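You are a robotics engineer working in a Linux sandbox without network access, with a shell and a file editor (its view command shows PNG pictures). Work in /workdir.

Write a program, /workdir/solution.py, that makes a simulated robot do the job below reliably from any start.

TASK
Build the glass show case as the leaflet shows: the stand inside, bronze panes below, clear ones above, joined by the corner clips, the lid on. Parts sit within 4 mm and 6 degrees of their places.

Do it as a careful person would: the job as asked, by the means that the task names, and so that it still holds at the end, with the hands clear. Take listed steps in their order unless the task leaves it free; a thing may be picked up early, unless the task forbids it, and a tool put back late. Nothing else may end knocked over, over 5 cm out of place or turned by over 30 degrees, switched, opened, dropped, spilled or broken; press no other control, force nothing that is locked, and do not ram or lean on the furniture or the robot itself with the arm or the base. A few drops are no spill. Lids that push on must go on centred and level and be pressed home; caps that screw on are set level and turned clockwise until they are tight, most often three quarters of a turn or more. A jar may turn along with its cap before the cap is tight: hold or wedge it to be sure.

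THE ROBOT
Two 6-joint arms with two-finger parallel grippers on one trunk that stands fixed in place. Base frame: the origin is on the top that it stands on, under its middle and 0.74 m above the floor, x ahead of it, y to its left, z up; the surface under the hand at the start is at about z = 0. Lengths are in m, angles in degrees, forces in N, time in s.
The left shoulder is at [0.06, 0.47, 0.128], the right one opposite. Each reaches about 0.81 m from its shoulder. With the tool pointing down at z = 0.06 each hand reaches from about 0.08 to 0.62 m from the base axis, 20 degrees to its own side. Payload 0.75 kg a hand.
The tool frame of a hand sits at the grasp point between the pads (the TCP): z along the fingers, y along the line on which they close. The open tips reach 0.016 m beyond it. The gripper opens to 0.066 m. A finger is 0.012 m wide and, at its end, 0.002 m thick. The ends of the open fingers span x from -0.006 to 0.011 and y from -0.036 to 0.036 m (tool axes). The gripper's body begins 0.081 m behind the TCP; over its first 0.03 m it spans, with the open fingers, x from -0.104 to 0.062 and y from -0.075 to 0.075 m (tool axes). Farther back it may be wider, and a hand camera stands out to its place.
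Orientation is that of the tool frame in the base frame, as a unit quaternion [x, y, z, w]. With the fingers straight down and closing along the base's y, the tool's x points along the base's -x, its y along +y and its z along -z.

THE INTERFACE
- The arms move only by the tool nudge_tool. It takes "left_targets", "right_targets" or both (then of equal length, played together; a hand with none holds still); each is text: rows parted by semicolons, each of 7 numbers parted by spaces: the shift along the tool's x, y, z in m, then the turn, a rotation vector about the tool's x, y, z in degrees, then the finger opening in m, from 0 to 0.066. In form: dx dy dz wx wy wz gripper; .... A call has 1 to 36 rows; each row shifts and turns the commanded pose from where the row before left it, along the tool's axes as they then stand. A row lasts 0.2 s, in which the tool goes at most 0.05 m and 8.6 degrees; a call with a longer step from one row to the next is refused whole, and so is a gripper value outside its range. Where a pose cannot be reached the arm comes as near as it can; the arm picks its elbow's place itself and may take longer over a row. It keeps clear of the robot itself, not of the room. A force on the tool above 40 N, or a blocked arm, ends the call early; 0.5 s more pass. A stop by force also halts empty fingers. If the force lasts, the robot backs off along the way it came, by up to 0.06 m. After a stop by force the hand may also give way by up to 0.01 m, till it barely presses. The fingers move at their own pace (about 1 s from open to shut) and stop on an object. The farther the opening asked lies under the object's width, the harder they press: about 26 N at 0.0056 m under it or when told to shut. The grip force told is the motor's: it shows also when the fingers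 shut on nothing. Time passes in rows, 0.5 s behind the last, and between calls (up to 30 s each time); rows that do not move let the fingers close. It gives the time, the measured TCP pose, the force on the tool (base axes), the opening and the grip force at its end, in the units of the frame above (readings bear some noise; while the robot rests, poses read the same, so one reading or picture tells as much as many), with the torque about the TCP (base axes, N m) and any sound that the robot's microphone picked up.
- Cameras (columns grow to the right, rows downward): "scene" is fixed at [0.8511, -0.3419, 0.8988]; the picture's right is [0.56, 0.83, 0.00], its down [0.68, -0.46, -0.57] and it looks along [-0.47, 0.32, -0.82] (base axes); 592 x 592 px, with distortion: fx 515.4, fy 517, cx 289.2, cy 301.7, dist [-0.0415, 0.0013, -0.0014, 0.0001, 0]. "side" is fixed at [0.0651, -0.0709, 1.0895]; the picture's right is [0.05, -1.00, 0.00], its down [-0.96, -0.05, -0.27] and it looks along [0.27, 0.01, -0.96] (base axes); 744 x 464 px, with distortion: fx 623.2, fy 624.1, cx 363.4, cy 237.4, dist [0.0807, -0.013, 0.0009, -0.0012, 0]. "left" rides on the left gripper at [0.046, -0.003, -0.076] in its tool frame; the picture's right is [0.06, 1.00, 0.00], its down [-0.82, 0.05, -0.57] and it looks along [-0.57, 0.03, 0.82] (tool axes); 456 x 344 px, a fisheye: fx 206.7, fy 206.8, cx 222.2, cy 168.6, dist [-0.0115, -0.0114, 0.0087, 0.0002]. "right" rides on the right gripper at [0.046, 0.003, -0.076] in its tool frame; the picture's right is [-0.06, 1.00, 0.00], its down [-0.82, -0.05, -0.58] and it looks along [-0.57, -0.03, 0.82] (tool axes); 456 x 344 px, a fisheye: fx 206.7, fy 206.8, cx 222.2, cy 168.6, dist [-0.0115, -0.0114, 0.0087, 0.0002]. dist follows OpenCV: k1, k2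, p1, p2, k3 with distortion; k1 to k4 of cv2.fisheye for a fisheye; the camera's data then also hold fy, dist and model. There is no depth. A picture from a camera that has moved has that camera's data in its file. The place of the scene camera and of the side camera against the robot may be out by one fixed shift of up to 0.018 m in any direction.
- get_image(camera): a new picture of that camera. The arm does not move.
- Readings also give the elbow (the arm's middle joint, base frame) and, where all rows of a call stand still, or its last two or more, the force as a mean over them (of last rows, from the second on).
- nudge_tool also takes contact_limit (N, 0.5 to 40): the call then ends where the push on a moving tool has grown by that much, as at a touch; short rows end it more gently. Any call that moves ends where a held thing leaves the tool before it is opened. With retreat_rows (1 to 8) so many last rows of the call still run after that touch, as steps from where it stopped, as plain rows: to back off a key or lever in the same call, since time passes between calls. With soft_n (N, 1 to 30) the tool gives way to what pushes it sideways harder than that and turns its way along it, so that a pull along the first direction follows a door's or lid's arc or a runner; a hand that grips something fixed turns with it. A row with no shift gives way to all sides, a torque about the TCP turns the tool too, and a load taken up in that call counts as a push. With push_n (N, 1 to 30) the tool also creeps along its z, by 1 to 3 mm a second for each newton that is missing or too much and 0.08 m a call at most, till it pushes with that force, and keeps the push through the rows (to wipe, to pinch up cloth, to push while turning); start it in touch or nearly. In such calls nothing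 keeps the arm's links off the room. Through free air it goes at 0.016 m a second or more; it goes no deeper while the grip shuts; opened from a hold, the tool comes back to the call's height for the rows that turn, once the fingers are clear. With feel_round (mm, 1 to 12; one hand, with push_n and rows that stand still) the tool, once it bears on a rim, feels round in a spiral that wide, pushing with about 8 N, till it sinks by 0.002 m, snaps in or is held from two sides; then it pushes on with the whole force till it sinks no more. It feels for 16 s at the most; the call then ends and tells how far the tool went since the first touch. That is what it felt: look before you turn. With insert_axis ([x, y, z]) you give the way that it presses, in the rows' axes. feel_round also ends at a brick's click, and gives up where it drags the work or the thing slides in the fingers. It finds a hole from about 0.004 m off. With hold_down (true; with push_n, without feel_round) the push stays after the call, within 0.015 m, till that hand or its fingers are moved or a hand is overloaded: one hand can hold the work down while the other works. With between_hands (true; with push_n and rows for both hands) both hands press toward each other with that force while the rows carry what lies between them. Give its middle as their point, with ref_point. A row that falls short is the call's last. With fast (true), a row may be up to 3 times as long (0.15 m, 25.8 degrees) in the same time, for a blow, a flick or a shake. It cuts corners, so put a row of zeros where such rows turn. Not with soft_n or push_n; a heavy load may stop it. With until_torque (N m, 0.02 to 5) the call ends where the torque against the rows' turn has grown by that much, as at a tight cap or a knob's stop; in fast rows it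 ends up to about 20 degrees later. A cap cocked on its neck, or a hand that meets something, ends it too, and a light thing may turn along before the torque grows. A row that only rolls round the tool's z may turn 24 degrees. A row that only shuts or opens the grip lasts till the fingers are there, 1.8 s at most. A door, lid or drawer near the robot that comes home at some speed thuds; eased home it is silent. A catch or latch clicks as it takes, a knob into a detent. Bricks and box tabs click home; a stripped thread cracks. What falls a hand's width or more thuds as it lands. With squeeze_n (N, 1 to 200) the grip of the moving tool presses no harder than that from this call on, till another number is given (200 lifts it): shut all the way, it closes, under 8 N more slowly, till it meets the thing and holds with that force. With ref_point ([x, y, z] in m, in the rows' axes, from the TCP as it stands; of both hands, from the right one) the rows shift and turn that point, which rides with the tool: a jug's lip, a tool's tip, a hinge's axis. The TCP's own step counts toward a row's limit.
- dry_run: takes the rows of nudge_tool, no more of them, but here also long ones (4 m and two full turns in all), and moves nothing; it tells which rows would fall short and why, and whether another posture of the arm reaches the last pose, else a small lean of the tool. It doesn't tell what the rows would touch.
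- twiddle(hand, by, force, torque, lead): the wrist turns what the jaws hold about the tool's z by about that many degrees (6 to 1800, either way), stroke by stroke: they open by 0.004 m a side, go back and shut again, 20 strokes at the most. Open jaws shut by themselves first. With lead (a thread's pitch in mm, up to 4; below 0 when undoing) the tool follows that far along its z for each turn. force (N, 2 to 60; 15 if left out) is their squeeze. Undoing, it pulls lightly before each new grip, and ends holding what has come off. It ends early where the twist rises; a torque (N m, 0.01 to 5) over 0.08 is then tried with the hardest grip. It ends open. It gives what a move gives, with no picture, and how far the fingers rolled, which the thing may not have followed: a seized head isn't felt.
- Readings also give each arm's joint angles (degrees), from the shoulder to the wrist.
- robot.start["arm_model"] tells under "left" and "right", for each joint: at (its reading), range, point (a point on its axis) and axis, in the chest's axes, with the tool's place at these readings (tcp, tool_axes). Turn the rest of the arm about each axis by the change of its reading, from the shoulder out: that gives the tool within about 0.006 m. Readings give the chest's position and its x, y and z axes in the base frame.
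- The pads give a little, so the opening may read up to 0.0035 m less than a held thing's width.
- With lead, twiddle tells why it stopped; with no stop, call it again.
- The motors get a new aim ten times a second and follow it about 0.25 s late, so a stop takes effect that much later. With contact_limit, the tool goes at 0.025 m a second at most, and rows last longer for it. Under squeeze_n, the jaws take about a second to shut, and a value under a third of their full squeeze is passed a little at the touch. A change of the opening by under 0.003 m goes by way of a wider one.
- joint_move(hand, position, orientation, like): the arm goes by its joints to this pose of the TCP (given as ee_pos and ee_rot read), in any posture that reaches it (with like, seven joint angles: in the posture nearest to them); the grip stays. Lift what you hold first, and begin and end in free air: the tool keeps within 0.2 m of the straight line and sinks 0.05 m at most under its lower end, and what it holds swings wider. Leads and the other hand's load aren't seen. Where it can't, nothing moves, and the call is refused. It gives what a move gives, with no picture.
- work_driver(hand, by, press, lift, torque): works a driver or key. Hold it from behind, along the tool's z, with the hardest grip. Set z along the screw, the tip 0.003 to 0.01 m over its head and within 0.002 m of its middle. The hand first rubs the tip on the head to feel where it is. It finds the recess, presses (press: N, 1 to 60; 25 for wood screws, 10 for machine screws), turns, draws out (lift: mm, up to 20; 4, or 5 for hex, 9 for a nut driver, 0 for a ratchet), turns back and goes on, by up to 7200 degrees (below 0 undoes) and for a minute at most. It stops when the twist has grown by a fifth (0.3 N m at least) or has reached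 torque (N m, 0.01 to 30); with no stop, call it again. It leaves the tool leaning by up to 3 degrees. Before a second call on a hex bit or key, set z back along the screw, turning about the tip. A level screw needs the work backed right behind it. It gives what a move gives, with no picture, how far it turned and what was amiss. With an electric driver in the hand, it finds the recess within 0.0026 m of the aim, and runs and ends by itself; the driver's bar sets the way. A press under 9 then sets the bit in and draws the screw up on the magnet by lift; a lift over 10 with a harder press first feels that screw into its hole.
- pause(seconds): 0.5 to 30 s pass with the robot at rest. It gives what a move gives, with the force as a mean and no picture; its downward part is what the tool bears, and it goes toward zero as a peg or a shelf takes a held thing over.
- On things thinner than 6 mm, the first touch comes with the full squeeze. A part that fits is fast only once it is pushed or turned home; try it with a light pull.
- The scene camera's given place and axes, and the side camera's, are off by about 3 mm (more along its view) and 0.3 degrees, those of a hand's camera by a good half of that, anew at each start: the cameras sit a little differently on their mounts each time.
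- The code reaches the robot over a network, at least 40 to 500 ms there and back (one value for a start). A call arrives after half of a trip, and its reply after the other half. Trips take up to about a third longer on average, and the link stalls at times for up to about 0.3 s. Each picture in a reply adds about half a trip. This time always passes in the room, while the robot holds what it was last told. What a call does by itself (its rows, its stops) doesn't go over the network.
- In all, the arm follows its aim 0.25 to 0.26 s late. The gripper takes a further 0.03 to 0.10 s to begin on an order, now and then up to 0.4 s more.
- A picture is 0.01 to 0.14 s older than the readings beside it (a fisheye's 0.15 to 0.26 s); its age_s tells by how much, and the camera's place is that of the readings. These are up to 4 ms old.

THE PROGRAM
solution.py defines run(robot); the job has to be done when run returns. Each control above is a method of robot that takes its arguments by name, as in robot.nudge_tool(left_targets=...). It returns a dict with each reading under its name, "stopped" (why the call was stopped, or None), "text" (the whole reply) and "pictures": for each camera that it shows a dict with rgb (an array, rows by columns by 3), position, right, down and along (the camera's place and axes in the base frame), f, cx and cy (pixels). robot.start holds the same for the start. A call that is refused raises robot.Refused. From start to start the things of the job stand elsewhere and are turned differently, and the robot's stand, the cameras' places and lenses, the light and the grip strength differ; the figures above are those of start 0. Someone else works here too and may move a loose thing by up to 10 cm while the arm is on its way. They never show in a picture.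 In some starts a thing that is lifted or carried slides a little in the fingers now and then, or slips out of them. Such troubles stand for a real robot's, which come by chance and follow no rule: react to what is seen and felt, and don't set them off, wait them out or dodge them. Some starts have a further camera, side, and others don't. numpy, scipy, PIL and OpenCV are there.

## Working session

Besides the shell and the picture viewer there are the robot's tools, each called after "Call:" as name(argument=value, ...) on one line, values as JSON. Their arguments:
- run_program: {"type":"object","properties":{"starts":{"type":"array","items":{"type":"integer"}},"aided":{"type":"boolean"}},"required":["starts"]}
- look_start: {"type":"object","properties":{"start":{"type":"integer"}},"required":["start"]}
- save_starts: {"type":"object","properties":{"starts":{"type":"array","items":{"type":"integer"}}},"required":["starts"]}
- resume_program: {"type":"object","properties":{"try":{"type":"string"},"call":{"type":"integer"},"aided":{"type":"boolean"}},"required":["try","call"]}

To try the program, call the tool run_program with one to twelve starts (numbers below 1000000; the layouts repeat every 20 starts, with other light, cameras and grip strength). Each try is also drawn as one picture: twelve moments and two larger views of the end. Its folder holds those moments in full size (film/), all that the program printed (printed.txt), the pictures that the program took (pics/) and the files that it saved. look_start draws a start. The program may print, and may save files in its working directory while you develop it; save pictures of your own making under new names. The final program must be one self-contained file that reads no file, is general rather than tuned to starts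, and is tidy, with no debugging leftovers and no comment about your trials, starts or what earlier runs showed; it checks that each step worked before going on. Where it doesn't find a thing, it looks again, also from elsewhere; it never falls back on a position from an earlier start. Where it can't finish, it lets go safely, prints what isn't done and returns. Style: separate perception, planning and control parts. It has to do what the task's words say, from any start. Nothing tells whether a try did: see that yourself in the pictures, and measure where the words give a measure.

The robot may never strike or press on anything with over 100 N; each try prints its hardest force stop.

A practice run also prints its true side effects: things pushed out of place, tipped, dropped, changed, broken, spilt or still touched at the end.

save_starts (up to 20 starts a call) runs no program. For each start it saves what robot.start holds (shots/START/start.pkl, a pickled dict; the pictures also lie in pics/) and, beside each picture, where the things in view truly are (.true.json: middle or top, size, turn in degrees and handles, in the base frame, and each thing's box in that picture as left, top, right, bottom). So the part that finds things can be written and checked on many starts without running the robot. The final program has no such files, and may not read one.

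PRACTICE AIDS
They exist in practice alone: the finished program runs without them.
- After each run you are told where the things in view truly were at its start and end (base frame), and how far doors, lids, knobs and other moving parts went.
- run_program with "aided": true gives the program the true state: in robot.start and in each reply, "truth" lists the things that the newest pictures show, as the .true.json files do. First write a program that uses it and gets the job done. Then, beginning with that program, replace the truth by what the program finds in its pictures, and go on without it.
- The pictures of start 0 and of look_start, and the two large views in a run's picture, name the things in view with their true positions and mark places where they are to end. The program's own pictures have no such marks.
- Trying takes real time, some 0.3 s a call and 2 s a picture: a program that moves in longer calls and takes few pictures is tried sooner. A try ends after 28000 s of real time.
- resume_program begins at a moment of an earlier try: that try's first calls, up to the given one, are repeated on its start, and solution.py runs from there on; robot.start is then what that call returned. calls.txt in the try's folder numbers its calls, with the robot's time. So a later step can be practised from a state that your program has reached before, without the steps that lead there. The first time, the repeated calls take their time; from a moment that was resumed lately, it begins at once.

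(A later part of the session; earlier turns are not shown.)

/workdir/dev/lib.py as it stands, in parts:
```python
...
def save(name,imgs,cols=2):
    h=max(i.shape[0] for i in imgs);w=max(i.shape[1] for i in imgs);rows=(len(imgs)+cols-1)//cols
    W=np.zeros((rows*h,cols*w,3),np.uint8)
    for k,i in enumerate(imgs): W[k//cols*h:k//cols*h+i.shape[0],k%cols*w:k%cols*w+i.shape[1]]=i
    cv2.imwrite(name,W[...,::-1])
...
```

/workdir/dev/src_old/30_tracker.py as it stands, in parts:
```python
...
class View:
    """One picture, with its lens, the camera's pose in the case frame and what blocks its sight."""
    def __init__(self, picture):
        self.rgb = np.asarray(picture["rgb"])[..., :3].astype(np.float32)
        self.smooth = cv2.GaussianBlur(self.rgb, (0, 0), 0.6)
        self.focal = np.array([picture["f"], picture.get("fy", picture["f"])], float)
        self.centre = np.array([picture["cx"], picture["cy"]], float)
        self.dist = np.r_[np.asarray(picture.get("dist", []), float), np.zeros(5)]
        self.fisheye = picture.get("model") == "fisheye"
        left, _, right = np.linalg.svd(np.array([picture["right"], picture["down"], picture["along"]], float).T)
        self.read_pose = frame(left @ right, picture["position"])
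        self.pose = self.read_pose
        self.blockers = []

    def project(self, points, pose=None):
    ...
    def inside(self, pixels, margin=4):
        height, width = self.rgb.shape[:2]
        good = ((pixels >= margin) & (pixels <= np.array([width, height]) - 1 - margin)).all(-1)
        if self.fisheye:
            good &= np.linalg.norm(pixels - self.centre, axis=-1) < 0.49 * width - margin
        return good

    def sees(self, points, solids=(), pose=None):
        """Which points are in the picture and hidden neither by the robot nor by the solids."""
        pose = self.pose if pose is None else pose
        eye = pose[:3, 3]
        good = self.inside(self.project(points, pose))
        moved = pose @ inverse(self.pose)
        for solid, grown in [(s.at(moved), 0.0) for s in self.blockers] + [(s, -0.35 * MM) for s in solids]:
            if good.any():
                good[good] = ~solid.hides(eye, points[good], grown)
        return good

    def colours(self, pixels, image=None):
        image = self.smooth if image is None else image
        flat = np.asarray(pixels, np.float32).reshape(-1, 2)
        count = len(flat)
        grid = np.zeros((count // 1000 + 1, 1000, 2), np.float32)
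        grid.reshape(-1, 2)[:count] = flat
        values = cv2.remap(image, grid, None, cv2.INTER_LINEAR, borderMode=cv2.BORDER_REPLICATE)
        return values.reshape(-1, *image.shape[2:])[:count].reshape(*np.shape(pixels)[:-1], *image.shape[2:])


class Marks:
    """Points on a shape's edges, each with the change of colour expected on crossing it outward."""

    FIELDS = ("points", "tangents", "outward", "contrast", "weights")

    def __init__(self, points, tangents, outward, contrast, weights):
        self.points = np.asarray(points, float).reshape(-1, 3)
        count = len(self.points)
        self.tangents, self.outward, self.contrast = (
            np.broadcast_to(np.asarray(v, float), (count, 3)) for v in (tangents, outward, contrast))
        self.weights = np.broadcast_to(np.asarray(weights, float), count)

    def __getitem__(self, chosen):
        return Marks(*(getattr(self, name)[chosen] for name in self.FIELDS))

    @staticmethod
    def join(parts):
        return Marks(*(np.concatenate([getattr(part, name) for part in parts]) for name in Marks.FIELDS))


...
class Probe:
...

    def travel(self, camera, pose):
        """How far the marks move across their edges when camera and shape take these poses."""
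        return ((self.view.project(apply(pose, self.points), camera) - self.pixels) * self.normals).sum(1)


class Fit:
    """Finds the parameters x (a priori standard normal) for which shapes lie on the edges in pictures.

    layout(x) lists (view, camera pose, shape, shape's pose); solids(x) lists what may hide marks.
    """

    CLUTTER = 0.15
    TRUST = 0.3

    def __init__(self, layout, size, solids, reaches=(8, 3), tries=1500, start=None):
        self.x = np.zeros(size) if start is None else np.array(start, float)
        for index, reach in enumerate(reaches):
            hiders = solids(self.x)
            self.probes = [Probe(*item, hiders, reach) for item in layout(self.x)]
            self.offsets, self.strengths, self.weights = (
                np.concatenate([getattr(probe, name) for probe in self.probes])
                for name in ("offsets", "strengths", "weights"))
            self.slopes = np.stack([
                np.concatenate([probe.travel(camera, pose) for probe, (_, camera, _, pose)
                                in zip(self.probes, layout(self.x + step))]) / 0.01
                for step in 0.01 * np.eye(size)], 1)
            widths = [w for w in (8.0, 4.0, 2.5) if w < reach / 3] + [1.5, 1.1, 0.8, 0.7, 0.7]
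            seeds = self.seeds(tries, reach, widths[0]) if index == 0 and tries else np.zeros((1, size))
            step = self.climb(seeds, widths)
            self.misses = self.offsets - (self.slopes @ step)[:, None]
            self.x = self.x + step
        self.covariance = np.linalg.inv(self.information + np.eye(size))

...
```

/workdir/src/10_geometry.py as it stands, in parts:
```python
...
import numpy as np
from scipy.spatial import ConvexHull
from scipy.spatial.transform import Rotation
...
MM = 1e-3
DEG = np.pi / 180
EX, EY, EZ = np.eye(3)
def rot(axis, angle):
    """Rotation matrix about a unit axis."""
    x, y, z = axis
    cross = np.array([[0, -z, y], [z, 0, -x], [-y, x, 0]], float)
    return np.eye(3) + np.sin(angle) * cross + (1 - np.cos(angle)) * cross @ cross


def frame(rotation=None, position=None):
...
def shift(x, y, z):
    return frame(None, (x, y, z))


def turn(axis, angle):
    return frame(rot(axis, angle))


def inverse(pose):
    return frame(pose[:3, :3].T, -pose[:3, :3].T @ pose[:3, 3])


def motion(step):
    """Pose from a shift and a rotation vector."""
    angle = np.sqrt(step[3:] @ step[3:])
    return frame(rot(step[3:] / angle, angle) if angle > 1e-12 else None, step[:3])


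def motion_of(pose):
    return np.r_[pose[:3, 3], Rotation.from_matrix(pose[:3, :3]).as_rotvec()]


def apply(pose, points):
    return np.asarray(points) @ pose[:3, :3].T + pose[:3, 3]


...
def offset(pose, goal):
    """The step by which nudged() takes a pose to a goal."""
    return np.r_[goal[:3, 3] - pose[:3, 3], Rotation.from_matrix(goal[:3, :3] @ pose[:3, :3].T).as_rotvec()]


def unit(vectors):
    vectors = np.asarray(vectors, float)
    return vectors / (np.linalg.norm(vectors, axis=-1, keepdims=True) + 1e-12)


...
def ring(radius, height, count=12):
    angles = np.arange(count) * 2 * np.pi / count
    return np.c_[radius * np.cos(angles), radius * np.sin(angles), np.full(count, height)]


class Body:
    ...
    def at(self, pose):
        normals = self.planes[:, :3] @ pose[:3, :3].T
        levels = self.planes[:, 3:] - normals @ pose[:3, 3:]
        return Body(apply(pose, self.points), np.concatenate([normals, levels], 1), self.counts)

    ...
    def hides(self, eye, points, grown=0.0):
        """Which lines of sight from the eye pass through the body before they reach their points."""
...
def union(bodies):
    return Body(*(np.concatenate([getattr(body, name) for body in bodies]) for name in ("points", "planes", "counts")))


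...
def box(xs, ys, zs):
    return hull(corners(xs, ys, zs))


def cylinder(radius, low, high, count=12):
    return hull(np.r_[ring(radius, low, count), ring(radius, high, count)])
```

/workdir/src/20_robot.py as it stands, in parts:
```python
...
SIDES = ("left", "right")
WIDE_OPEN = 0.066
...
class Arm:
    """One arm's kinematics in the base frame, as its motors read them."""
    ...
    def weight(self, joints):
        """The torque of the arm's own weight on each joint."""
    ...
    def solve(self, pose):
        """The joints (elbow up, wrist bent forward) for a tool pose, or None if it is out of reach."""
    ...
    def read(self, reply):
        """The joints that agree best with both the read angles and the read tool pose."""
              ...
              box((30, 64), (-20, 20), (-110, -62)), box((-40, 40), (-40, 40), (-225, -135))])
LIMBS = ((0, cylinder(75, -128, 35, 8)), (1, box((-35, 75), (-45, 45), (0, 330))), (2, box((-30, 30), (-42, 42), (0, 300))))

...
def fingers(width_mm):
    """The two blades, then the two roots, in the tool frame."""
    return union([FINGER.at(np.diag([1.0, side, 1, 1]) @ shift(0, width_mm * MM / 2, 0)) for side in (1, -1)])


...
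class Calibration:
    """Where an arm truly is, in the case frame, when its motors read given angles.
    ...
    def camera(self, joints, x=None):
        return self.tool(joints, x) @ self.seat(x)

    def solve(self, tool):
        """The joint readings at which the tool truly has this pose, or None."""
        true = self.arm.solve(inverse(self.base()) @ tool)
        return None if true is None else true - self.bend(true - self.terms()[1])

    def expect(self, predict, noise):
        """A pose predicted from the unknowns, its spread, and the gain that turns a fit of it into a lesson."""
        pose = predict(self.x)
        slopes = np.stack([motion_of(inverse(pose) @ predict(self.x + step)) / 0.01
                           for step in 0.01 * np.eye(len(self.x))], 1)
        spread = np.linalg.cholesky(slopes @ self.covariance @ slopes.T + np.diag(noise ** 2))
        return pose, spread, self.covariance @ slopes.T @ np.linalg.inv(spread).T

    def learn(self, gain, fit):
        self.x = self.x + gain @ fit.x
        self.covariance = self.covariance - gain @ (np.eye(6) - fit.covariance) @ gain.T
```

```bash
cd /workdir; python3 - <<'E'
s=open('dev/src_old/30_tracker.py').read()
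s=s.replace('''        self.blockers = []
''','''        self.blockers = None
        self.neutral = np.zeros(3)
''')
a=s.index('    def sees(self');b=s.index('    def colours(self')
s=s[:a]+'''    def sees(self, points, hiders=None, pose=None):
        """Which points are in the picture and hidden neither by the robot nor by the hiders."""
        pose = self.pose if pose is None else pose
        good = self.inside(self.project(points, pose))
        if self.blockers is not None:
            good[good] = ~self.blockers.hides(np.zeros(3), apply(inverse(pose), points[good]), 1.2 * MM)
        if hiders is not None:
            good[good] = ~hiders.hides(pose[:3, 3], points[good], -0.35 * MM)
        return good

    def eye(self, camera, pose):
        return Eye(apply(inverse(pose), camera[:3, 3]), 3.5 / self.focal[0])

    def tints(self, colours):
        """Colours freed of light and shade; zero for grey things."""
        logs = np.log(colours + 10)
        return logs - logs.mean(-1, keepdims=True) - self.neutral

'''+s[b:]
a=s.index('class Marks:');b=s.index('    def travel(self')
s=s[:a]+'''ANY, BRIGHTER, GREENER, WARMER, MORE_COLOURFUL = np.eye(5)


class Marks:
    """Points on a shape's edges, each with the change of colour expected on crossing it outward."""

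    def __init__(self, points, tangents, outward, contrast, weights):
        count = len(points)
        self.points, self.tangents, self.outward = (np.broadcast_to(v, (count, 3)) for v in (points, tangents, outward))
        self.contrast, self.weights = np.broadcast_to(contrast, (count, len(ANY))), np.broadcast_to(weights, count)

    def fields(self):
        return self.points, self.tangents, self.outward, self.contrast, self.weights

    def __getitem__(self, chosen):
        return Marks(*(field[chosen] for field in self.fields()))

    def __add__(self, other):
        return Marks(*map(np.concatenate, zip(self.fields(), other.fields())))


class Eye:
    """A camera's place in a shape's frame; it lays marks on edges, evenly spread as it sees them."""

    def __init__(self, point, spacing):
        self.point, self.spacing = point, spacing

    def lines(self, ends, outward=EZ, contrast=ANY, weights=1.0):
        ends = np.reshape(ends, (-1, 2, 3))
        sight = ends - self.point
        swept = np.arccos(np.clip(unit(sight).prod(1).sum(1), -1, 1))
        counts = np.rint(swept / self.spacing).astype(int)
        line = np.repeat(np.arange(len(ends)), counts)
        angle = (np.arange(len(line)) - (np.cumsum(counts) - counts)[line] + 0.5) / counts[line] * swept[line]
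        shares = np.linalg.norm(sight, axis=2)[line, ::-1] * np.sin(np.c_[swept[line] - angle, angle])
        marks = Marks(ends[:, 0], unit(ends[:, 1] - ends[:, 0]), outward, contrast, weights)[line]
        marks.points = np.einsum("ne,nei->ni", shares, ends[line]) / shares.sum(1, keepdims=True)
        return marks

    def circle(self, radius, height, contrast=ANY, weight=1.0):
        count = 2 * np.pi * radius / np.linalg.norm(self.point - height * EZ) / self.spacing
        points = ring(radius, height, int(np.clip(count, 8, 80)))
        outward = unit(points * (1, 1, 0))
        return Marks(points, np.cross(EZ, outward), outward, contrast, weight)

    def outline(self, marks, body):
        """Those of the marks that have the body on one side and the background on the other."""
        sight = marks.points - self.point
        across = unit(np.cross(marks.tangents, sight))
        one, other = (body.hides(self.point, self.point + 3 * (sight + side * 0.45 * MM * across)) for side in (1, -1))
        marks.outward = across * np.where(one, -1, 1)[:, None]
        return marks[one != other]


class Probe:
    """The edges found in a picture across one shape's marks."""

    PEAKS = 4

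    def __init__(self, view, camera, shape, pose, hiders, reach):
        self.view = view
        marks = shape.marks(view.eye(camera, pose))
        marks = marks[view.sees(apply(pose, marks.points), hiders, camera)]
        self.points, self.weights = marks.points, marks.weights
        self.pixels, along, out = (view.project(apply(pose, marks.points + 0.1 * MM * step), camera)
                                   for step in (0, marks.tangents, marks.outward))
        along = unit(along - self.pixels)
        normals = along[:, ::-1] * (1, -1)
        self.normals = normals * np.where(((out - self.pixels) * normals).sum(1) < 0, -1, 1)[:, None]
        self.offsets, self.strengths = self.find_edges(along, marks.contrast, reach)

    def find_edges(self, along, contrast, reach):
        steps = np.arange(-reach - 2, reach + 3)
        line = self.pixels[:, None] + steps[:, None] * self.normals[:, None]
        profile = sum(self.view.colours(line + side * along[:, None]) for side in (-1.3, 0, 1.3)) / 3
        tints = self.view.tints(profile)
        hues = np.stack([tints[..., 1] - tints[..., 0], tints[..., 0] - tints[..., 2], np.linalg.norm(tints, axis=-1)], -1)
        slope = (profile[:, 2:] - profile[:, :-2]) / 2
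        light = (profile[:, 2:] + profile[:, :-2]).mean(-1) / 2 + 30
        by_light = np.sqrt((slope ** 2).mean(-1)) * contrast[:, :1] + slope.mean(-1) * contrast[:, 1:2]
        by_hue = np.einsum("nsc,nc->ns", hues[:, 2:] - hues[:, :-2], contrast[:, 2:]) / 2
        response = (by_light + by_hue * light) * self.view.inside(line[:, 1:-1], 2)
        before, middle, after = response[:, :-2], response[:, 1:-1], response[:, 2:]
        level = np.where((middle > before) & (middle >= after) & (middle > 0), middle / light[:, 1:-1], 0)
        places = steps[2:-2] + (before - after) / np.minimum(before - 2 * middle + after, -1e-6) / 2
        best = np.argsort(-level, axis=1)[:, :self.PEAKS + reach // 8]
        level = np.take_along_axis(level, best, 1)
        return np.clip(np.take_along_axis(places, best, 1), -99, 99), level ** 2 / (level ** 2 + 0.045 ** 2)

'''+s[b:]
s=s.replace("layout(x) lists (view, camera pose, shape, shape's pose); solids(x) lists what may hide marks.","layout(x) lists (view, camera pose, shape, shape's pose); hiders(x) is the body that may hide marks.")
s=s.replace("layout, size, solids, reaches","layout, size, hiders, reaches").replace('''            hiders = solids(self.x)
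            self.probes = [Probe(*item, hiders, reach) for item in layout(self.x)]''','''            body = hiders(self.x)
            self.probes = [Probe(*item, body, reach) for item in layout(self.x)]''')
open('src/30_tracker.py','w').write(s)
E
cat > src/40_shapes.py <<'E'
# ======================================================================================
# The things: their shapes (in mm), their edges as cameras see them, and how they can be held
# ======================================================================================

QUARTERS = [turn(EZ, k * np.pi / 2) for k in range(4)]
NORMALS = np.array([quarter[:3, 0] for quarter in QUARTERS])
BOARD_TOP, PLINTH_TOP = 15 * MM, 43 * MM
WALL = 60 * MM


def square(reach, height, length=None):
    """The four sides of a square about the z axis, in the order of NORMALS."""
    length = reach if length is None else length
    return np.array([apply(quarter, [(reach, -length, height), (reach, length, height)]) for quarter in QUARTERS]) * MM


class Bench:
    """What stays put: the table, the board with the plinth and the racks, and the leaflet."""

    board = box((-135, 195), (-420, 420), (0, 15))
    plinth = box((-82, 82), (-82, 82), (15, 43))
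    racks = union([box((-12, 149), (132 * side, 218 * side), (15, 31)) for side in (1, -1)])
    leaflet = box((205, 400), (-543, -117), (0, 268))
    table = box((-900, 900), (-1200, 1200), (-50, 0))
    hiders = union([board, plinth, racks])
    body = union([table, board, plinth, box((-97, 97), (-97, 97), (15, 25)), racks, leaflet])
    RIM = np.array([(195, -420, 15), (195, 420, 15), (-135, 420, 15), (-135, -420, 15)]) * MM

    def marks(self, eye):
        rim = np.stack([self.RIM, np.roll(self.RIM, -1, 0)], 1)
        toward = NORMALS @ eye.point
        far = toward < (self.RIM * NORMALS).sum(1)
        marks = eye.lines(rim[far], NORMALS[far], 0.6 * GREENER - 0.8 * BRIGHTER)
        far, near = toward < 0.082, toward > 0.09
        marks += eye.lines(square(82, 43)[far], NORMALS[far], BRIGHTER)
        marks += eye.lines(square(82, 43)[near], NORMALS[near], ANY, 0.2)
        marks += eye.lines(square(82, 25, 56)[near], NORMALS[near], BRIGHTER, 0.2)
        marks += eye.lines(square(54.7, 43), NORMALS, -GREENER, 0.3)
        marks += eye.lines(square(64.6, 43, 55), NORMALS, BRIGHTER, 0.3)
        return marks + eye.circle(15.2 * MM, PLINTH_TOP, ANY, 0.5)


class Fingers:
    """The two edges of each finger that the hand's own camera sees against the background."""

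    EDGES = np.array([[(-3.36, 0.46, 10.9), (-24.25, 6.26, -46.6)], [(8.36, 2.83, 14.4), (14.2, 15.1, -14.3)]]) * MM
    OUTWARD = np.array([(-1, -1, 0), (0, 1, 1)])

    def __init__(self, width):
        self.edges = self.EDGES + EY * width / 2

    def marks(self, eye):
        mirror = np.array([1, -1, 1])
        return eye.lines([self.edges, self.edges * mirror], np.r_[self.OUTWARD, self.OUTWARD * mirror], BRIGHTER)


class Pane:
    """Its origin is the middle of its lower edge, its y its normal."""

    body = box((-54.5, 54.5), (-2.5, 2.5), (0, 109))
    opaque = False

    def __init__(self, name, rim_contrast):
        self.name, self.rim_contrast = name, rim_contrast

    def marks(self, eye):
        upright = shift(0, 0, 54.5 * MM) @ turn(EX, np.pi / 2)
        facing = NORMALS @ apply(inverse(upright), eye.point) > 54.5 * MM
        one, other = (eye.lines(apply(upright, square(54.5, 2.5 * side)), -side * EY, self.rim_contrast,
                                np.where(facing, 0.5, 0.25)) for side in (1, -1))
        return one + other


BENCH = Bench()
BRONZE = Pane("bronze pane", BRIGHTER)
CLEAR = Pane("clear pane", -0.7 * GREENER + 0.3 * BRIGHTER)
RACK_SLOTS = [(shape, shift((5 + 42 * index) * MM, side * 175 * MM, BOARD_TOP) @ turn(EZ, np.pi / 2))
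              for shape, side in ((BRONZE, 1), (CLEAR, -1)) for index in range(4)]


E
cat > dev/t9.py <<'E'
exec(open('dev/lib.py').read())
ims=[]
for s in range(20):
    r=pickle.load(open(f'shots/{s}/start.pkl','rb'));v=View(r['pictures']['scene'])
    x,y=np.meshgrid(np.arange(-.1,.75,.004),np.arange(-.7,.7,.004),indexing='ij');P=np.stack([x,y,x*0+.015],-1)
    u=v.project(P);c=v.colours(u);t=v.tints(c);ok=v.inside(u)
    ims.append((np.clip(128+300*t,0,255)*ok[...,None]).astype(np.uint8))
save('v/a.png',ims,4)
E
python3 dev/t9.py
```

```text
(no output)
```

View /workdir/v/a.png

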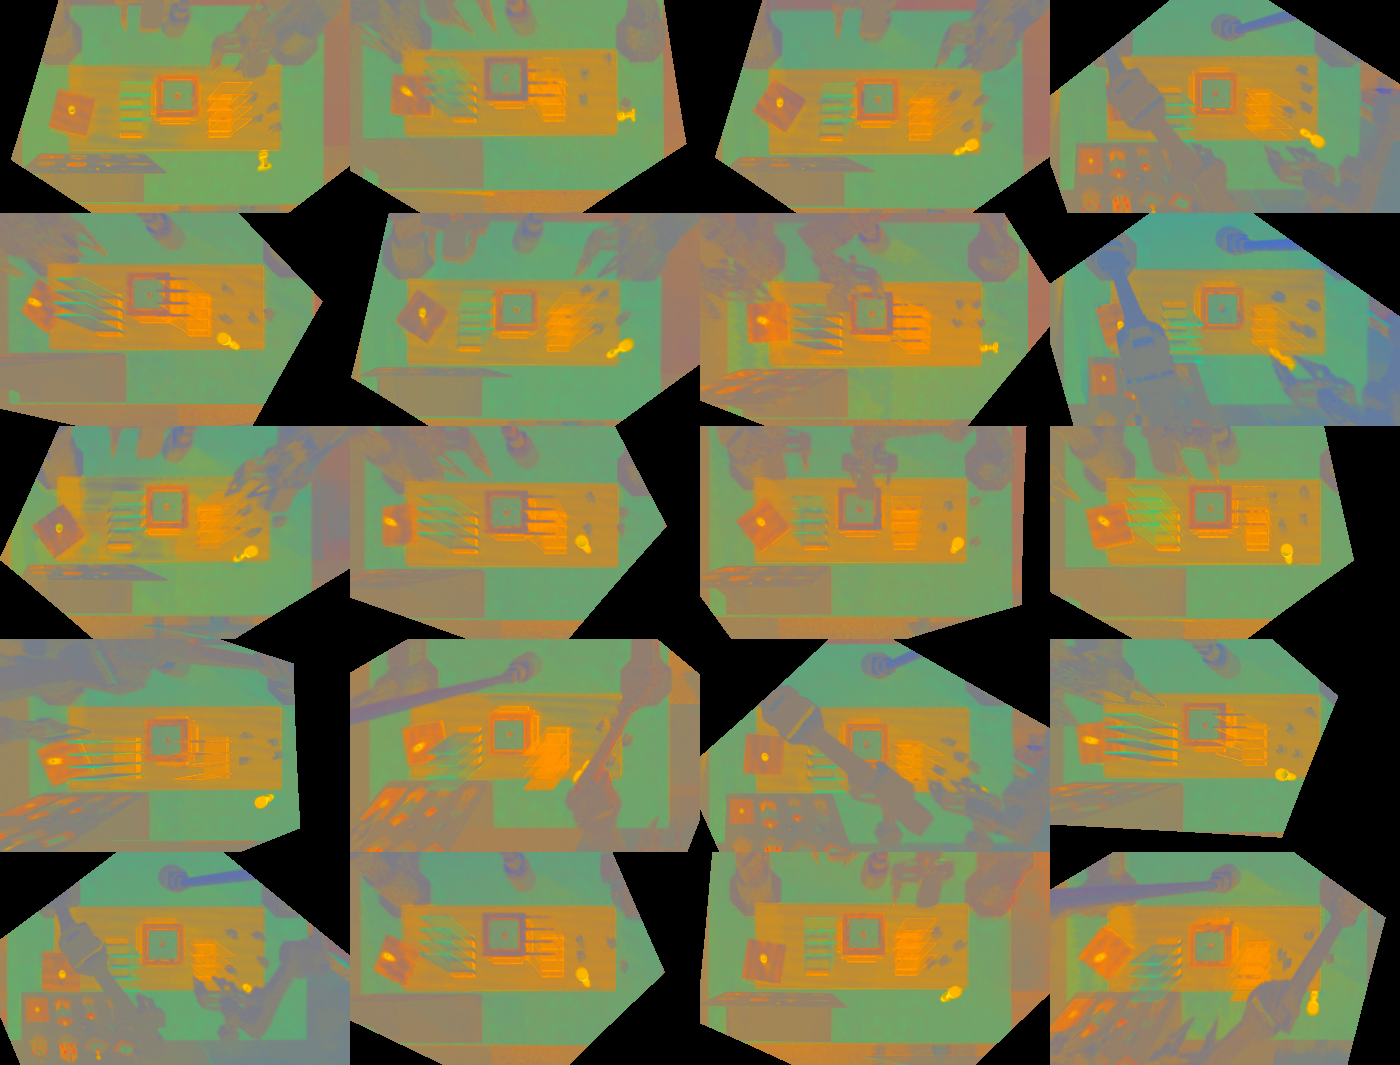

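```bash
cd /workdir; cat > src/50_world.py <<'E'
# ======================================================================================
# Perception: what is where
# ======================================================================================

class Trouble(Exception):
    """A step could not be done as planned."""


class Part:
    """One piece of the case; place is None until it is built in."""

    def __init__(self, shape, pose):
        self.shape, self.pose = shape, pose
        self.place = None

    def body(self):
        return self.shape.body.at(self.pose)


class World:
    def __init__(self, base):
        self.base = base
        self.parts = [Part(shape, pose) for shape, pose in RACK_SLOTS]
        self.unexplored = [box((-300, 400), (-700, 700), (0, 75))]

    def obstacles(self, without=()):
        parts = [part.body() for part in self.parts if part not in without]
        return union([BENCH.body, TRUNK.at(self.base)] + parts + self.unexplored)

    def hiders(self, without=()):
        parts = [part.body() for part in self.parts if part.shape.opaque and part not in without]
        return union([BENCH.hiders, TRUNK.at(self.base)] + parts)


def find_base(view):
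    """The robot's base frame within the case frame, from where the tan board lies on the green table; or None."""
    cell, half = 0.004, 0.48
    x, y = np.meshgrid(np.arange(-0.45, 1.15, cell), np.arange(-0.85, 0.85, cell), indexing="ij")
    pixels = view.project(np.stack([x, y, np.full(x.shape, BOARD_TOP)], -1), view.read_pose)
    tints = view.tints(view.colours(pixels))
    tan = (tints[..., 0] - tints[..., 2] > 0.3) & (tints[..., 0] > tints[..., 1] + 0.04)
    green = tints[..., 1] > tints[..., 0] + 0.04
    evidence = ((tan * 1.0 - green) * view.inside(pixels)).astype(np.float32)
    grid = np.stack(np.meshgrid(*[np.arange(-half, half, cell)] * 2, [0.0], indexing="ij"), -1)[:, :, 0]
    matches = []
    for yaw in np.arange(-44, 45, 2) * DEG:
        u, v, _ = np.moveaxis(grid @ rot(EZ, yaw), -1, 0)
        outside = np.maximum(np.abs(u - 0.03) - 0.165, np.abs(v) - 0.42)
        felt = np.maximum(np.abs(u), np.abs(v)) < 0.055
        template = ((outside < 0) * 1.0 - (outside >= 0) * (outside < 0.04) - 2.0 * felt).astype(np.float32)
        _, score, _, (column, row) = cv2.minMaxLoc(cv2.matchTemplate(evidence, template, cv2.TM_CCORR))
        matches.append((score / np.abs(template).sum(), x[row, 0] + half, y[0, column] + half, yaw))
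    _, case_x, case_y, yaw = max(matches)
    base = inverse(shift(case_x, case_y, 0) @ turn(EZ, yaw))
    spread = np.r_[np.full(3, 12 * MM), 0.4 * DEG, 0.4 * DEG, 1.2 * DEG]
    fit = Fit(lambda x: [(view, motion(x * spread) @ base @ view.read_pose, BENCH, np.eye(4))], 6,
              lambda x: BENCH.hiders, (20, 6, 3), 3000)
    view.pose = motion(fit.x * spread) @ base @ view.read_pose
    step = fit.x * spread * (1, 1, 0, 0, 0, 1)
    return motion(step) @ base if fit.support()[0] > 0.3 else None


class Sight:
    """Takes pictures, works out where each was taken from, and so calibrates the arms."""

    VIEW_NOISE = np.repeat([0.5 * MM, 0.1 * DEG], 3)
    SEAT_NOISE = np.repeat([0.2 * MM, 0.03 * DEG], 3)

    def __init__(self, robot, world, hands):
        self.robot, self.world, self.hands = robot, world, hands

    def look(self, hand):
        """A picture from a hand's camera; view.located tells whether the bench was recognised in it."""
        view = View(self.robot.get_image(camera=hand.side)["pictures"][hand.side])
        if hand.part is None and hand.width > 0.02:
            self.find_seat(hand, view)
        model = hand.model
        view.pose, spread, gain = model.expect(lambda x: model.camera(hand.joints, x), self.VIEW_NOISE)
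        others = [other.outline() for other in self.hands if other is not hand]
        own = union([fingers(round(hand.width / MM)), RAIL]).at(inverse(model.seat()))
        view.blockers = union([own] + [body.at(inverse(view.pose)) for body in others])
        held = [other.part for other in self.hands]
        landmarks = [(BENCH, np.eye(4))] + [(part.shape, part.pose) for part in self.world.parts
                                            if part.untouched and part not in held]
        hiders = self.world.hiders()
        doubt = view.focal[0] * np.sqrt((spread[:3] ** 2).sum() / 0.2 ** 2 + (spread[3:] ** 2).sum())
        reaches = (int(min(2 * doubt, 50)), 9, 3) if doubt > 6 else (7, 3)
        fit = Fit(lambda x: [(view, view.pose @ motion(spread @ x), *mark) for mark in landmarks], 6,
                  lambda x: hiders, reaches, 20000 if doubt > 6 else 600)
        support, count = fit.support()
        view.located = support > 0.45 and count > (100 if doubt > 6 else 15)
        note("look", view, fit, doubt, support, count)
        if view.located:
            view.pose = view.pose @ motion(spread @ fit.x)
            model.learn(gain, fit)
        return view

    def find_seat(self, hand, view):
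        model, shape = hand.model, Fingers(hand.width)
        seat, spread, gain = model.expect(model.seat, self.SEAT_NOISE)
        fit = Fit(lambda x: [(view, seat @ motion(spread @ x), shape, np.eye(4))], 6, lambda x: None,
                  (14, 4) if np.abs(spread).max() > 1.2 * MM else (4,), 600)
        if fit.support()[0] > 0.6:
            model.learn(gain, fit)


E
sed -i 's/^        self.place = None$/        self.place, self.untouched = None, not shape.opaque/' src/50_world.py
python3 - <<'E'
s=open('src/20_robot.py').read()
a=s.index('PALM = ');b=s.index('LIMBS')
s=s[:a]+'''RAIL = box((-36, 30), (-75, 75), (-135, -79))
PALM = union([RAIL, box((-106, -30), (-30, 30), (-150, -77)),
              box((30, 64), (-20, 20), (-110, -62)), box((-40, 40), (-40, 40), (-225, -135))])
TRUNK = cylinder(40, 0, 900, 8)
'''+s[b:].replace("cylinder(75, -128, 35, 8)","cylinder(75, -100, 35, 8)")
open('src/20_robot.py','w').write(s)
E
cat > src/60_planning.py <<'E'
# ======================================================================================
# Planning: postures and routes
# ======================================================================================

JOINT_TRAVEL = np.array([0.45, 0.45, 0.35, 0.2, 0.25, 0.12])
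EASY_LOW, EASY_HIGH = np.radians([-150, -95, 27, -160, 16, -166]), np.radians([150, 65, 165, 160, 119, 166])


def posture(hand, tool):
    """The joints for a tool pose, if they keep clear of the arm's limits and singularities; else None."""
    joints = hand.model.solve(tool)
    return joints if joints is not None and (joints > EASY_LOW).all() and (joints < EASY_HIGH).all() else None


def travel(one, other):
    return np.linalg.norm((one - other) * JOINT_TRAVEL, axis=-1)


class Room:
    """The free space for one hand, at one finger opening and with one load, among fixed obstacles."""

    MARGIN = 18 * MM

    def __init__(self, hand, obstacles, width, load=None):
        self.hand, self.obstacles, self.width, self.load = hand, obstacles, width, load

    def gaps(self, joints):
        """The distances of the arm's and the load's pieces from the obstacles and from the arm itself."""
        links = self.hand.model.links(joints)
        moving = outline(links, self.width)
        tip = union([FRONT] + ([] if self.load is None else [self.load])).at(links[6])
        if self.load is not None:
            moving = union([moving, self.load.at(links[6])])
        limbs = union([limb.at(links[index]) for index, limb in LIMBS])
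        return np.r_[moving.gaps(self.obstacles).ravel(), tip.gaps(limbs).ravel()]

    def clearance(self, joints):
        return self.gaps(joints).min()

    def route(self, start, goal):
        """Joint waypoints from start to goal, by way of a lazily checked road map; None if there is no way."""
        ends = np.minimum(self.gaps(start), self.gaps(goal))
        needed = np.minimum(self.MARGIN, ends - 0.25 * np.abs(ends) - 0.5 * MM)
        downs = np.array([self.hand.arm.tool(joints)[2, :3] for joints in (start, goal)])
        swing = np.arccos(np.clip(downs[0] @ downs[1], -1, 1)) + 50 * DEG

        def free(joints):
            down = self.hand.arm.tool(joints)[2, :3]
            steady = self.load is None or np.arccos(np.clip(downs @ down, -1, 1)).sum() < swing
            return steady and (self.gaps(joints) > needed).all()

        def passable(one, other):
            count = int(travel(one, other) / 0.012) + 2
            shares = sorted(range(1, count), key=lambda k: -(k & -k))
            return all(free(one + (other - one) * share / count) for share in shares)

        if passable(start, goal):
            return [goal]
        nodes = np.array([start, goal] + [joints for joints in self.waypoints(start, goal) if free(joints)])
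        lengths = travel(nodes[:, None], nodes) + 0.05
        checked = np.zeros(lengths.shape, bool)
        while True:
            before = dijkstra(lengths, indices=1, return_predecessors=True)[1]
            if before[0] < 0:
                return None
            path = [0]
            while path[-1] != 1:
                path.append(before[path[-1]])
            for one, other in zip(path, path[1:]):
                if not checked[one, other] and not passable(nodes[one], nodes[other]):
                    lengths[one, other] = lengths[other, one] = 0
                    break
                checked[one, other] = checked[other, one] = True
            else:
                return list(nodes[path[1:]])

    def waypoints(self, start, goal):
        """Postures above and nearer to the shoulder than those on the direct way."""
        model = self.hand.model
        shoulder = apply(model.base(), self.hand.arm.shoulder)
        for share in (0, 1, 0.5, 0.25, 0.75):
            tool = model.tool(start + share * (goal - start))
            inward = unit((shoulder - tool[:3, 3]) * (1, 1, 0))
            for rise, pull in itertools.product((0, 0.04, 0.09, 0.15, 0.23), (0, 0.06, 0.14, 0.24)):
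                joints = posture(self.hand, shift(*(rise * EZ + pull * inward)) @ tool)
                if joints is not None and rise + pull > 0:
                    yield joints


E
cat > src/70_control.py <<'E'
# ======================================================================================
# Control
# ======================================================================================

class Hand:
    """One arm with its gripper: sends it along joint paths, making up for sag and friction."""

    FRICTION = np.radians([0.13, 0.95, 0.45, 0.18, 0.2, 0.2])
    SAG = np.radians([0, 0.16, 0.13, 0.5, 0.2, 0.5])
    GIVE = 1 / np.array([43, 265, 227, 10.4, 37, 10.4])

    def __init__(self, robot, side, base, hands):
        self.robot, self.side, self.hands = robot, side, hands
        self.arm = Arm(side, robot.start)
        self.model = Calibration(self.arm, base)
        self.part = self.hold = None
        self.read(robot.start)
        self.aim, self.opening = self.joints, WIDE_OPEN
        self.heading, self.bias = np.zeros(6), np.zeros(6)

    def read(self, reply):
        self.joints, self.width = self.arm.read(reply), reply[self.side + "_width"]
        if self.part is not None:
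            self.part.pose = self.tool() @ self.hold

    def tool(self):
        return self.model.tool(self.joints)

    def outline(self):
        return outline(self.model.links(self.joints), self.width)

    def sag(self, joints):
        return self.SAG * self.arm.weight(joints) + self.bias

    def take_reply(self, reply):
        for hand in self.hands:
            hand.read(reply)

    def synchronise(self):
        """Sets the commanded pose, which the rows build on, to a known one where the hand stands."""
        aim = self.joints - self.sag(self.joints)
        pose = self.arm.tool(aim)
        like = np.insert(np.degrees(aim * self.arm.signs), 2, 0)
        self.take_reply(self.robot.joint_move(hand=self.side, position=pose[:3, 3].tolist(), like=like.tolist(),
                                              orientation=Rotation.from_matrix(pose[:3, :3]).as_quat().tolist()))
        self.aim, self.heading = aim, np.zeros(6)

    def send(self, aims):
        """Plays one row for each aim. Gives the reason if the robot stopped short."""
        for first in range(0, len(aims), 36):
            poses = [self.arm.tool(aim) for aim in [self.aim] + aims[first:first + 36]]
            steps = [motion_of(inverse(one) @ other) / np.repeat([1, DEG], 3) for one, other in zip(poses, poses[1:])]
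            rows = "; ".join(" ".join(f"{value:.7f}" for value in [*step, self.opening]) for step in steps)
            reply = self.robot.nudge_tool(**{self.side + "_targets": rows})
            self.aim = aims[first:first + 36][-1]
            self.take_reply(reply)
            if reply["stopped"] or "out of reach" in reply["text"]:
                self.synchronise()
                return reply["stopped"] or "out of reach"
        return None

    def follow(self, waypoints, speed=1.0, rest=1):
        """Goes through joint waypoints, easing in and out at each."""
        path = [self.joints]
        for waypoint in waypoints:
            path += self.leg(path[-1], waypoint, speed)
        aims, start = [], self.joints
        for before, joints in zip(path, path[1:]):
            self.heading = np.clip(self.heading + (joints - before) / (0.06 * DEG), -1, 1)
            aims.append(joints - self.sag(joints) + self.heading * self.FRICTION)
        return self.send(aims + aims[-1:] * rest)

    def leg(self, start, end, speed):
        """Rows between two postures that keep well within what a row may move."""
        count = 1
        while True:
            shares = np.linspace(0, 1, count + 1)
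            shares = shares - 0.6 * np.sin(2 * np.pi * shares) / (2 * np.pi) * min(1, 6 / count)
            path = [start + share * (end - start) for share in shares]
            poses = [self.arm.tool(joints) for joints in path]
            steps = np.array([offset(one, other) for one, other in zip(poses, poses[1:])])
            excess = (np.linalg.norm(steps.reshape(-1, 2, 3), axis=2) / (0.032, 6.2 * DEG)).max() / speed
            if excess <= 1:
                return path[1:]
            count = max(count + 1, int(count * excess))

    def set_opening(self, opening, rows=1):
        self.opening = float(np.clip(opening, 0, WIDE_OPEN))
        return self.send([self.aim] * rows)


E
sed -i 's/^from scipy.spatial import ConvexHull/from scipy.sparse.csgraph import dijkstra\nfrom scipy.spatial import ConvexHull/' src/10_geometry.py
python3 - <<'E'
s=open('/workdir/src/20_robot.py').read()
a=s.index('PALM = ');b=s.index('TRUNK')
s=s[:a]+'''FRONT = union([RAIL, box((-106, -30), (-30, 30), (-150, -77)), box((30, 64), (-20, 20), (-110, -62))])
PALM = union([FRONT, box((-40, 40), (-40, 40), (-225, -135))])
'''+s[b:]
open('/workdir/src/20_robot.py','w').write(s)
E
cat > dev/logger.py <<'E'


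# ---- development only ----
import pickle, time, traceback, sys
np.set_printoptions(precision=2, suppress=True, linewidth=170)
def _pack(r):
    r = dict(r)
    if r.get('pictures'):
        r['pictures'] = {c: dict(p, rgb=cv2.imencode('.png', np.asarray(p['rgb']))[1]) for c, p in r['pictures'].items()}
    return r
class Logged:
    def __init__(s, robot):
        s._r = robot; s.start = robot.start; s.Refused = robot.Refused; s.log = [('start', {}, _pack(robot.start), 0)]; s.truth = robot.start.get('truth')
    def __getattr__(s, name):
        def call(**kw):
            t = time.time(); r = getattr(s._r, name)(**kw); s.log.append((name, kw, _pack(r), time.time() - t))
            if r.get('truth'): s.truth = r['truth']
            return r
        return call
    def save(s): pickle.dump(s.log, open('log.pkl', 'wb'))
_run = run
def run(robot):
    global ROBOT
    ROBOT = r = Logged(robot); t = time.time()
    try: _run(r)
    except Exception: traceback.print_exc(file=sys.stdout)
    finally:
        r.save(); print('calls', len(r.log) - 1, 'real %.0f in calls %.0f' % (time.time() - t, sum(l[3] for l in r.log)))
E
cat > dev/t9.py <<'E'
exec(open('dev/lib.py').read())
def note(*a): 
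    global last; last=a
class Fake:
    def __init__(s,r): s.start=r
    def get_image(s,camera): return s.start
for s in range(20):
    r=pickle.load(open(f'shots/{s}/start.pkl','rb'));t=time.time()
    import json;c=[x['centre'] for x in json.load(open(f'shots/{s}/pics/000_scene.true.json'))['things'] if x['name']=='case plinth'][0]
    o=[]
    for cam in('side','scene'):
        b=find_base(View(r['pictures'][cam]));o.append(None if b is None else (motion_of(inverse(b))-np.r_[c[:2],0,0,0,0])[[0,1,5]]/[MM,MM,DEG])
    t=time.time()-t
    w=World(b);hands=[];hands+=[Hand(Fake(r),h,b,hands) for h in SIDES];S=Sight(Fake(r),w,hands)
    for h in hands: v=S.look(h);o.append('%s d%.0f s%.2f n%d x%.1f'%(v.located,*last[3:],np.abs(last[2].x).max()))
    print(s,*o,'%.1f'%t)
E
python3 dev/t9.py
```

```text
0 [ 5.93 -2.19  0.17] [-2.37 -4.64  0.04] True d46 s0.67 n430 x1.9 True d37 s0.63 n440 x0.6 1.5
1 [ 20.1  -24.26  -5.53] [-11.5   -6.98   0.26] True d48 s0.65 n437 x0.9 True d38 s0.68 n328 x0.9 1.3
2 [8.89 6.74 0.07] [12.89 -4.35  0.18] True d42 s0.71 n425 x1.9 True d38 s0.71 n407 x1.6 1.3
3 [ 5.28  1.76 -0.08] [ 6.15 -1.72 -0.1 ] True d47 s0.70 n430 x1.2 True d37 s0.59 n298 x1.9 1.3
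4 [  3.01 -10.35   0.08] [ -5.67 -15.77   0.05] True d47 s0.61 n414 x1.5 True d37 s0.55 n329 x0.7 1.4
5 [ 4.95 -6.39 -0.17] [ 3.85 -0.41 -0.28] True d46 s0.65 n412 x0.3 True d36 s0.69 n312 x2.1 1.0
6 [ 6.73  0.91 -0.02] [ 9.37  1.78 -0.15] True d42 s0.64 n412 x2.1 True d38 s0.62 n358 x1.0 1.0
7 [ 8.93  6.74 -0.09] [ 4.85 13.43  0.17] True d48 s0.63 n433 x2.0 True d38 s0.75 n177 x0.7 1.1
8 [-9.83 -5.53 -0.28] [-10.83  -1.16   0.28] True d47 s0.63 n388 x1.5 True d35 s0.62 n319 x1.0 1.3
9 [6.24 1.14 0.07] [ 8.41 -2.52 -0.21] True d47 s0.62 n444 x1.1 True d35 s0.69 n278 x1.5 1.2
10 [-3.07 -6.06 -0.41] [-5.27 -9.64  0.03] True d48 s0.67 n444 x1.6 True d37 s0.65 n369 x1.3 1.2
11 [ 1.85  8.85 -0.03] [2.27 8.63 0.03] True d48 s0.69 n412 x2.2 True d38 s0.68 n229 x1.0 1.1
12 [ 0.75 10.36 -0.06] [-0.08 -1.57  0.18] True d45 s0.67 n453 x1.3 True d39 s0.72 n397 x0.6 1.1
13 [ 9.61 -2.15  0.16] [ 7.18  7.47 -0.23] False d39 s0.61 n31 x0.7 True d37 s0.68 n409 x1.1 1.0
14 [  2.17 -11.2   -0.05] [ 3.51 -2.73  0.32] True d45 s0.70 n400 x1.6 True d37 s0.62 n437 x1.4 1.1
15 [ 6.3   2.33 -0.25] [ 2.72  4.24 -0.  ] True d47 s0.62 n437 x1.3 True d37 s0.60 n409 x2.0 1.3
16 [ 4.68 -8.43  0.15] [  1.96 -12.63   0.04] True d48 s0.65 n424 x1.0 True d36 s0.70 n342 x0.9 1.1
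17 [-1.03 -8.09  0.05] [  1.71 -11.29   0.03] True d37 s0.72 n116 x1.0 True d37 s0.68 n348 x0.8 1.0
18 [-12.52  -1.34   0.21] [-5.19 -8.92 -0.1 ] True d47 s0.60 n421 x1.1 True d37 s0.63 n383 x0.9 1.0
19 [ 5.65  3.69 -0.12] [-0.93  7.78 -0.16] True d47 s0.69 n409 x1.4 True d38 s0.54 n309 x1.8 1.0
```

```bash
cd /workdir; cat >> src/60_planning.py <<'E'
def tool_looking(eye, target, roll):
    """The tool pose whose camera lies at eye and sees the target just beyond the fingertips."""
    along = unit(target - eye)
    side = unit(np.cross(along, EZ + 0.01 * EX))
    rotation = np.c_[np.cross(side, along), side, along] @ rot(EZ, roll) @ rot(EY, 17 * DEG)
    return frame(rotation, eye) @ shift(-0.0465, 0, 0.0764)


def vantages(hand, target, distances, elevations, turns=16, rolls=(0, 90, 180, 270)):
    """Postures from which the hand's camera looks at the target."""
    for distance, elevation, k, roll in itertools.product(distances, elevations, range(turns), rolls):
        eye = target + distance * rot(EZ, 2 * np.pi * k / turns) @ rot(EY, -elevation * DEG) @ EX
        joints = posture(hand, tool_looking(eye, target, roll * DEG))
        if joints is not None:
            yield joints


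E
cat > dev/x1.py <<'E'
def note(*a):
    if a[0]=='look': print('look',a[1].located,'doubt %.1f sup %.2f n %d'%a[3:],a[2].x)
def run(robot):
    base=find_base(View(robot.start['pictures']['scene']));w=World(base);hands=[];hands+=[Hand(robot,h,base,hands) for h in SIDES];S=Sight(robot,w,hands)
    L,R=hands;rng=np.random.default_rng(0);shots=[]
    def room(h): return Room(h,union([w.obstacles(),[o for o in hands if o is not h][0].outline()]),h.width)
    def go(h,q,rest=2):
        r=room(h).route(h.joints,q)
        if r is None: print('no route');return False
        s=h.follow(r,rest=rest)
        if s: print('stopped',s)
        return True
    def see(h,target,tag,dist,el,n,clear=.025):
        rm=room(h);c=[q for q in vantages(h,np.array(target),dist,el) if rm.clearance(q)>clear];print(tag,len(c))
        seen=[]
        for i in range(n):
            if not c: break
            q=max(c,key=lambda q:min([travel(q,s) for s in seen]+[.35])-.5*travel(q,h.joints))
            c=[k for k in c if k is not q];seen.append(q)
            if go(h,q):
                v=S.look(h);shots.append((tag,h.side,len(robot.log)-1,v.pose,[o.model.links(o.joints) for o in hands]))
    for h in hands: h.synchronise();S.look(h)
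    see(R,(0,-.15,.03),'cal',(.25,),(50,70),3)
    w.unexplored=[box((-100,400),(250,600),(0,50)),box((-80,200),(-550,-290),(0,60))]
    see(R,(.059,-.406,.035),'lid',(.17,.22),(20,30,40),4,.02)
    see(L,(0,.1,.03),'cal',(.25,),(50,70),4)
    see(L,(.241,.351,.02),'stand',(.13,.16),(40,60,80),4,.015)
    see(L,(0,0,.04),'plinth',(.13,.16),(45,65,85),3,.015)
    q=posture(L,shift(0,.02,.2)@turn(EZ,-90*DEG)@frame(np.diag([-1.,1,-1]))@turn(EY,-20*DEG));go(L,q)
    for k in range(3):
        q2=q.copy();q2[5]+=(k-1)*90*DEG*np.sign(-q[5])+(90*DEG*np.sign(-q[5]));q2[5]=np.clip(q2[5],-2.8,2.8);go(L,q2)
        see(R,apply(L.tool(),(0,0,-.06)),'hand',(.27,),(0,15),1,.04)
    see(R,(.059,-.406,.035),'lid',(.2,),(70,),1,.02)
    pickle.dump(shots,open('shots.pkl','wb'))
    T=shift(0,-.06,.175)@frame(np.diag([-1.,1,-1]))@turn(EY,-40*DEG);q=posture(L,T);print(q/DEG);go(L,q)
    key=apply(inverse(T),T[:3,3]-.1*EZ);data=[]
    for k in range(16):
        G=shift(*rng.uniform(-.004,.004,3))@T;o=[]
        for it in range(4):
            if it==3: G=shift(0,0,-.006)@G
            q=L.model.solve(G);j0=L.joints;L.follow([q],rest=1);e=(apply(L.tool(),key)-apply(G,key))/MM;o.append(e);data.append((k,it,q,j0,L.joints,L.aim,L.heading,e))
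        if k<6: print(*o)
    pickle.dump(data,open('servo.pkl','wb'))
E
cat src/*.py dev/x1.py dev/logger.py > solution.py; python3 -c "import solution"
```

```text
(no output)
```

Call:
run_program(starts=[0], aided=true)

```text
start 0: the program ran to its end; ended at 198 s after 106 calls; force stops 0; side effects: none; picture: runs/007_start0/film.png
truly, at the start (base frame, m): display stand middle [0.546, 0.351, 0.019], turned 83.0 degrees; case lid middle [0.364, -0.406, 0.037], turned -104.0 degrees; bronze pane middle [0.31, 0.175, 0.07], turned -90.0 degrees; clear pane middle [0.31, -0.175, 0.07], turned -90.0 degrees; corner clip middle [0.347, 0.368, 0.031], turned 16.0 degrees; bronze pane middle [0.352, 0.175, 0.07], turned -90.0 degrees; clear pane middle [0.352, -0.175, 0.07], turned -90.0 degrees; corner clip middle [0.307, 0.288, 0.031], turned 73.0 degrees; bronze pane middle [0.394, 0.175, 0.07], turned -90.0 degrees; clear pane middle [0.394, -0.175, 0.07], turned -90.0 degrees; corner clip middle [0.425, 0.382, 0.031], turned 103.0 degrees; bronze pane middle [0.436, 0.175, 0.07], turned -90.0 degrees; clear pane middle [0.436, -0.175, 0.07], turned -90.0 degrees; corner clip middle [0.389, 0.308, 0.031], turned -12.0 degrees; case plinth middle [0.305, 0.0, 0.029], turned -90.0 degrees; show case job board middle [0.335, 0.0, 0.016], turned -90.0 degrees
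truly, at the end (base frame, m): display stand middle [0.546, 0.351, 0.019], turned 83.0 degrees; case lid middle [0.364, -0.406, 0.037], turned -104.0 degrees; bronze pane middle [0.31, 0.175, 0.07], turned -90.0 degrees; clear pane middle [0.31, -0.175, 0.07], turned -90.0 degrees; corner clip middle [0.347, 0.368, 0.031], turned 16.0 degrees; bronze pane middle [0.352, 0.175, 0.07], turned -90.0 degrees; clear pane middle [0.352, -0.175, 0.07], turned -90.0 degrees; corner clip middle [0.307, 0.288, 0.031], turned 73.0 degrees; bronze pane middle [0.394, 0.175, 0.07], turned -90.0 degrees; clear pane middle [0.394, -0.175, 0.07], turned -90.0 degrees; corner clip middle [0.425, 0.382, 0.031], turned 103.0 degrees; bronze pane middle [0.436, 0.175, 0.07], turned -90.0 degrees; clear pane middle [0.436, -0.175, 0.07], turned -90.0 degrees; corner clip middle [0.389, 0.308, 0.031], turned -12.0 degrees; case plinth middle [0.305, 0.0, 0.029], turned -90.0 degrees; show case job board middle [0.335, 0.0, 0.016], turned -90.0 degrees
look True doubt 45.6 sup 0.67 n 429 [-0.82 -0.02 -0.21 -1.92  1.82 -0.54]
look True doubt 37.3 sup 0.63 n 443 [-0.08 -0.25 -0.15 -0.4   0.32  0.55]
cal 0
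lid 6
look False doubt 10.8 sup 0.26 n 102 [-0.59 -0.42  0.07  0.16  0.2  -0.59]
look False doubt 13.7 sup 0.30 n 62 [-0.48 -1.49  0.88  0.33 -0.44  0.71]
look False doubt 15.6 sup 0.34 n 71 [-0.54 -1.38 -0.14  0.1  -0.86  0.35]
look False doubt 12.6 sup 0.24 n 48 [-0.05 -1.44  1.04  0.24 -0.74  0.33]
cal 8
look True doubt 6.4 sup 0.70 n 443 [ 0.59 -0.1  -0.08  0.39  0.59 -0.61]
look True doubt 3.4 sup 0.54 n 502 [ 0.04 -0.78  0.45 -0.14 -0.04 -0.07]
look True doubt 3.0 sup 0.63 n 386 [ 0.42 -0.25  0.31 -0.32  0.52  0.57]
look True doubt 2.1 sup 0.60 n 343 [-0.31 -0.13  0.59 -0.04  0.6  -0.39]
stand 41
look True doubt 2.4 sup 0.86 n 102 [-0.4   0.27  0.23 -0.2  -0.2   0.02]
look True doubt 2.3 sup 0.73 n 91 [ 0.11  0.13  1.16 -0.17 -0.51  0.2 ]
look True doubt 1.8 sup 0.96 n 16 [ 0.21  0.08 -0.14 -0.04  0.2   0.12]
look True doubt 1.8 sup 0.64 n 175 [-0.01  0.48 -0.38 -0.15  0.22 -0.07]
plinth 83
look True doubt 1.5 sup 0.83 n 381 [ 0.24 -1.02 -0.09 -1.43  0.18  0.7 ]
look True doubt 1.4 sup 0.67 n 528 [ 0.11  0.18 -0.35 -0.54 -0.53 -0.74]
look True doubt 1.3 sup 0.77 n 463 [ 0.8  -0.37  0.46  0.39 -0.06  0.14]
hand 0
hand 0
hand 0
lid 17
look True doubt 11.3 sup 0.82 n 138 [ 0.5  -0.3  -0.27 -0.65 -0.05 -0.36]
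[-76.14  39.89  47.9   35.13  83.92 -75.69]
[-0.5  -1.04  3.48] [-0.92 -0.99  2.93] [0.28 0.65 3.19] [-0.64  1.09 -0.48]
[-2.87  1.2  -3.19] [-1.17  1.14  2.4 ] [-1.75  0.09  2.38] [-1.73  0.56 -1.62]
[-0.83  0.49  3.19] [-0.89  0.52 -2.43] [-0.72  1.05  0.88] [-1.32  1.03 -4.99]
[-0.94  1.24 -1.43] [-0.83  1.05 -1.23] [-0.8   0.64 -0.12] [-1.42  1.05 -5.69]
[-1.57 -0.4   2.88] [-2.12 -0.69  3.01] [-0.19 -0.33  1.36] [-0.52 -0.04 -0.46]
[-0.17  0.78 -0.99] [-0.26  1.01 -0.9 ] [-0.38  1.11 -0.78] [-0.86  1.28 -0.91]
calls 106 real 157 in calls 142
```

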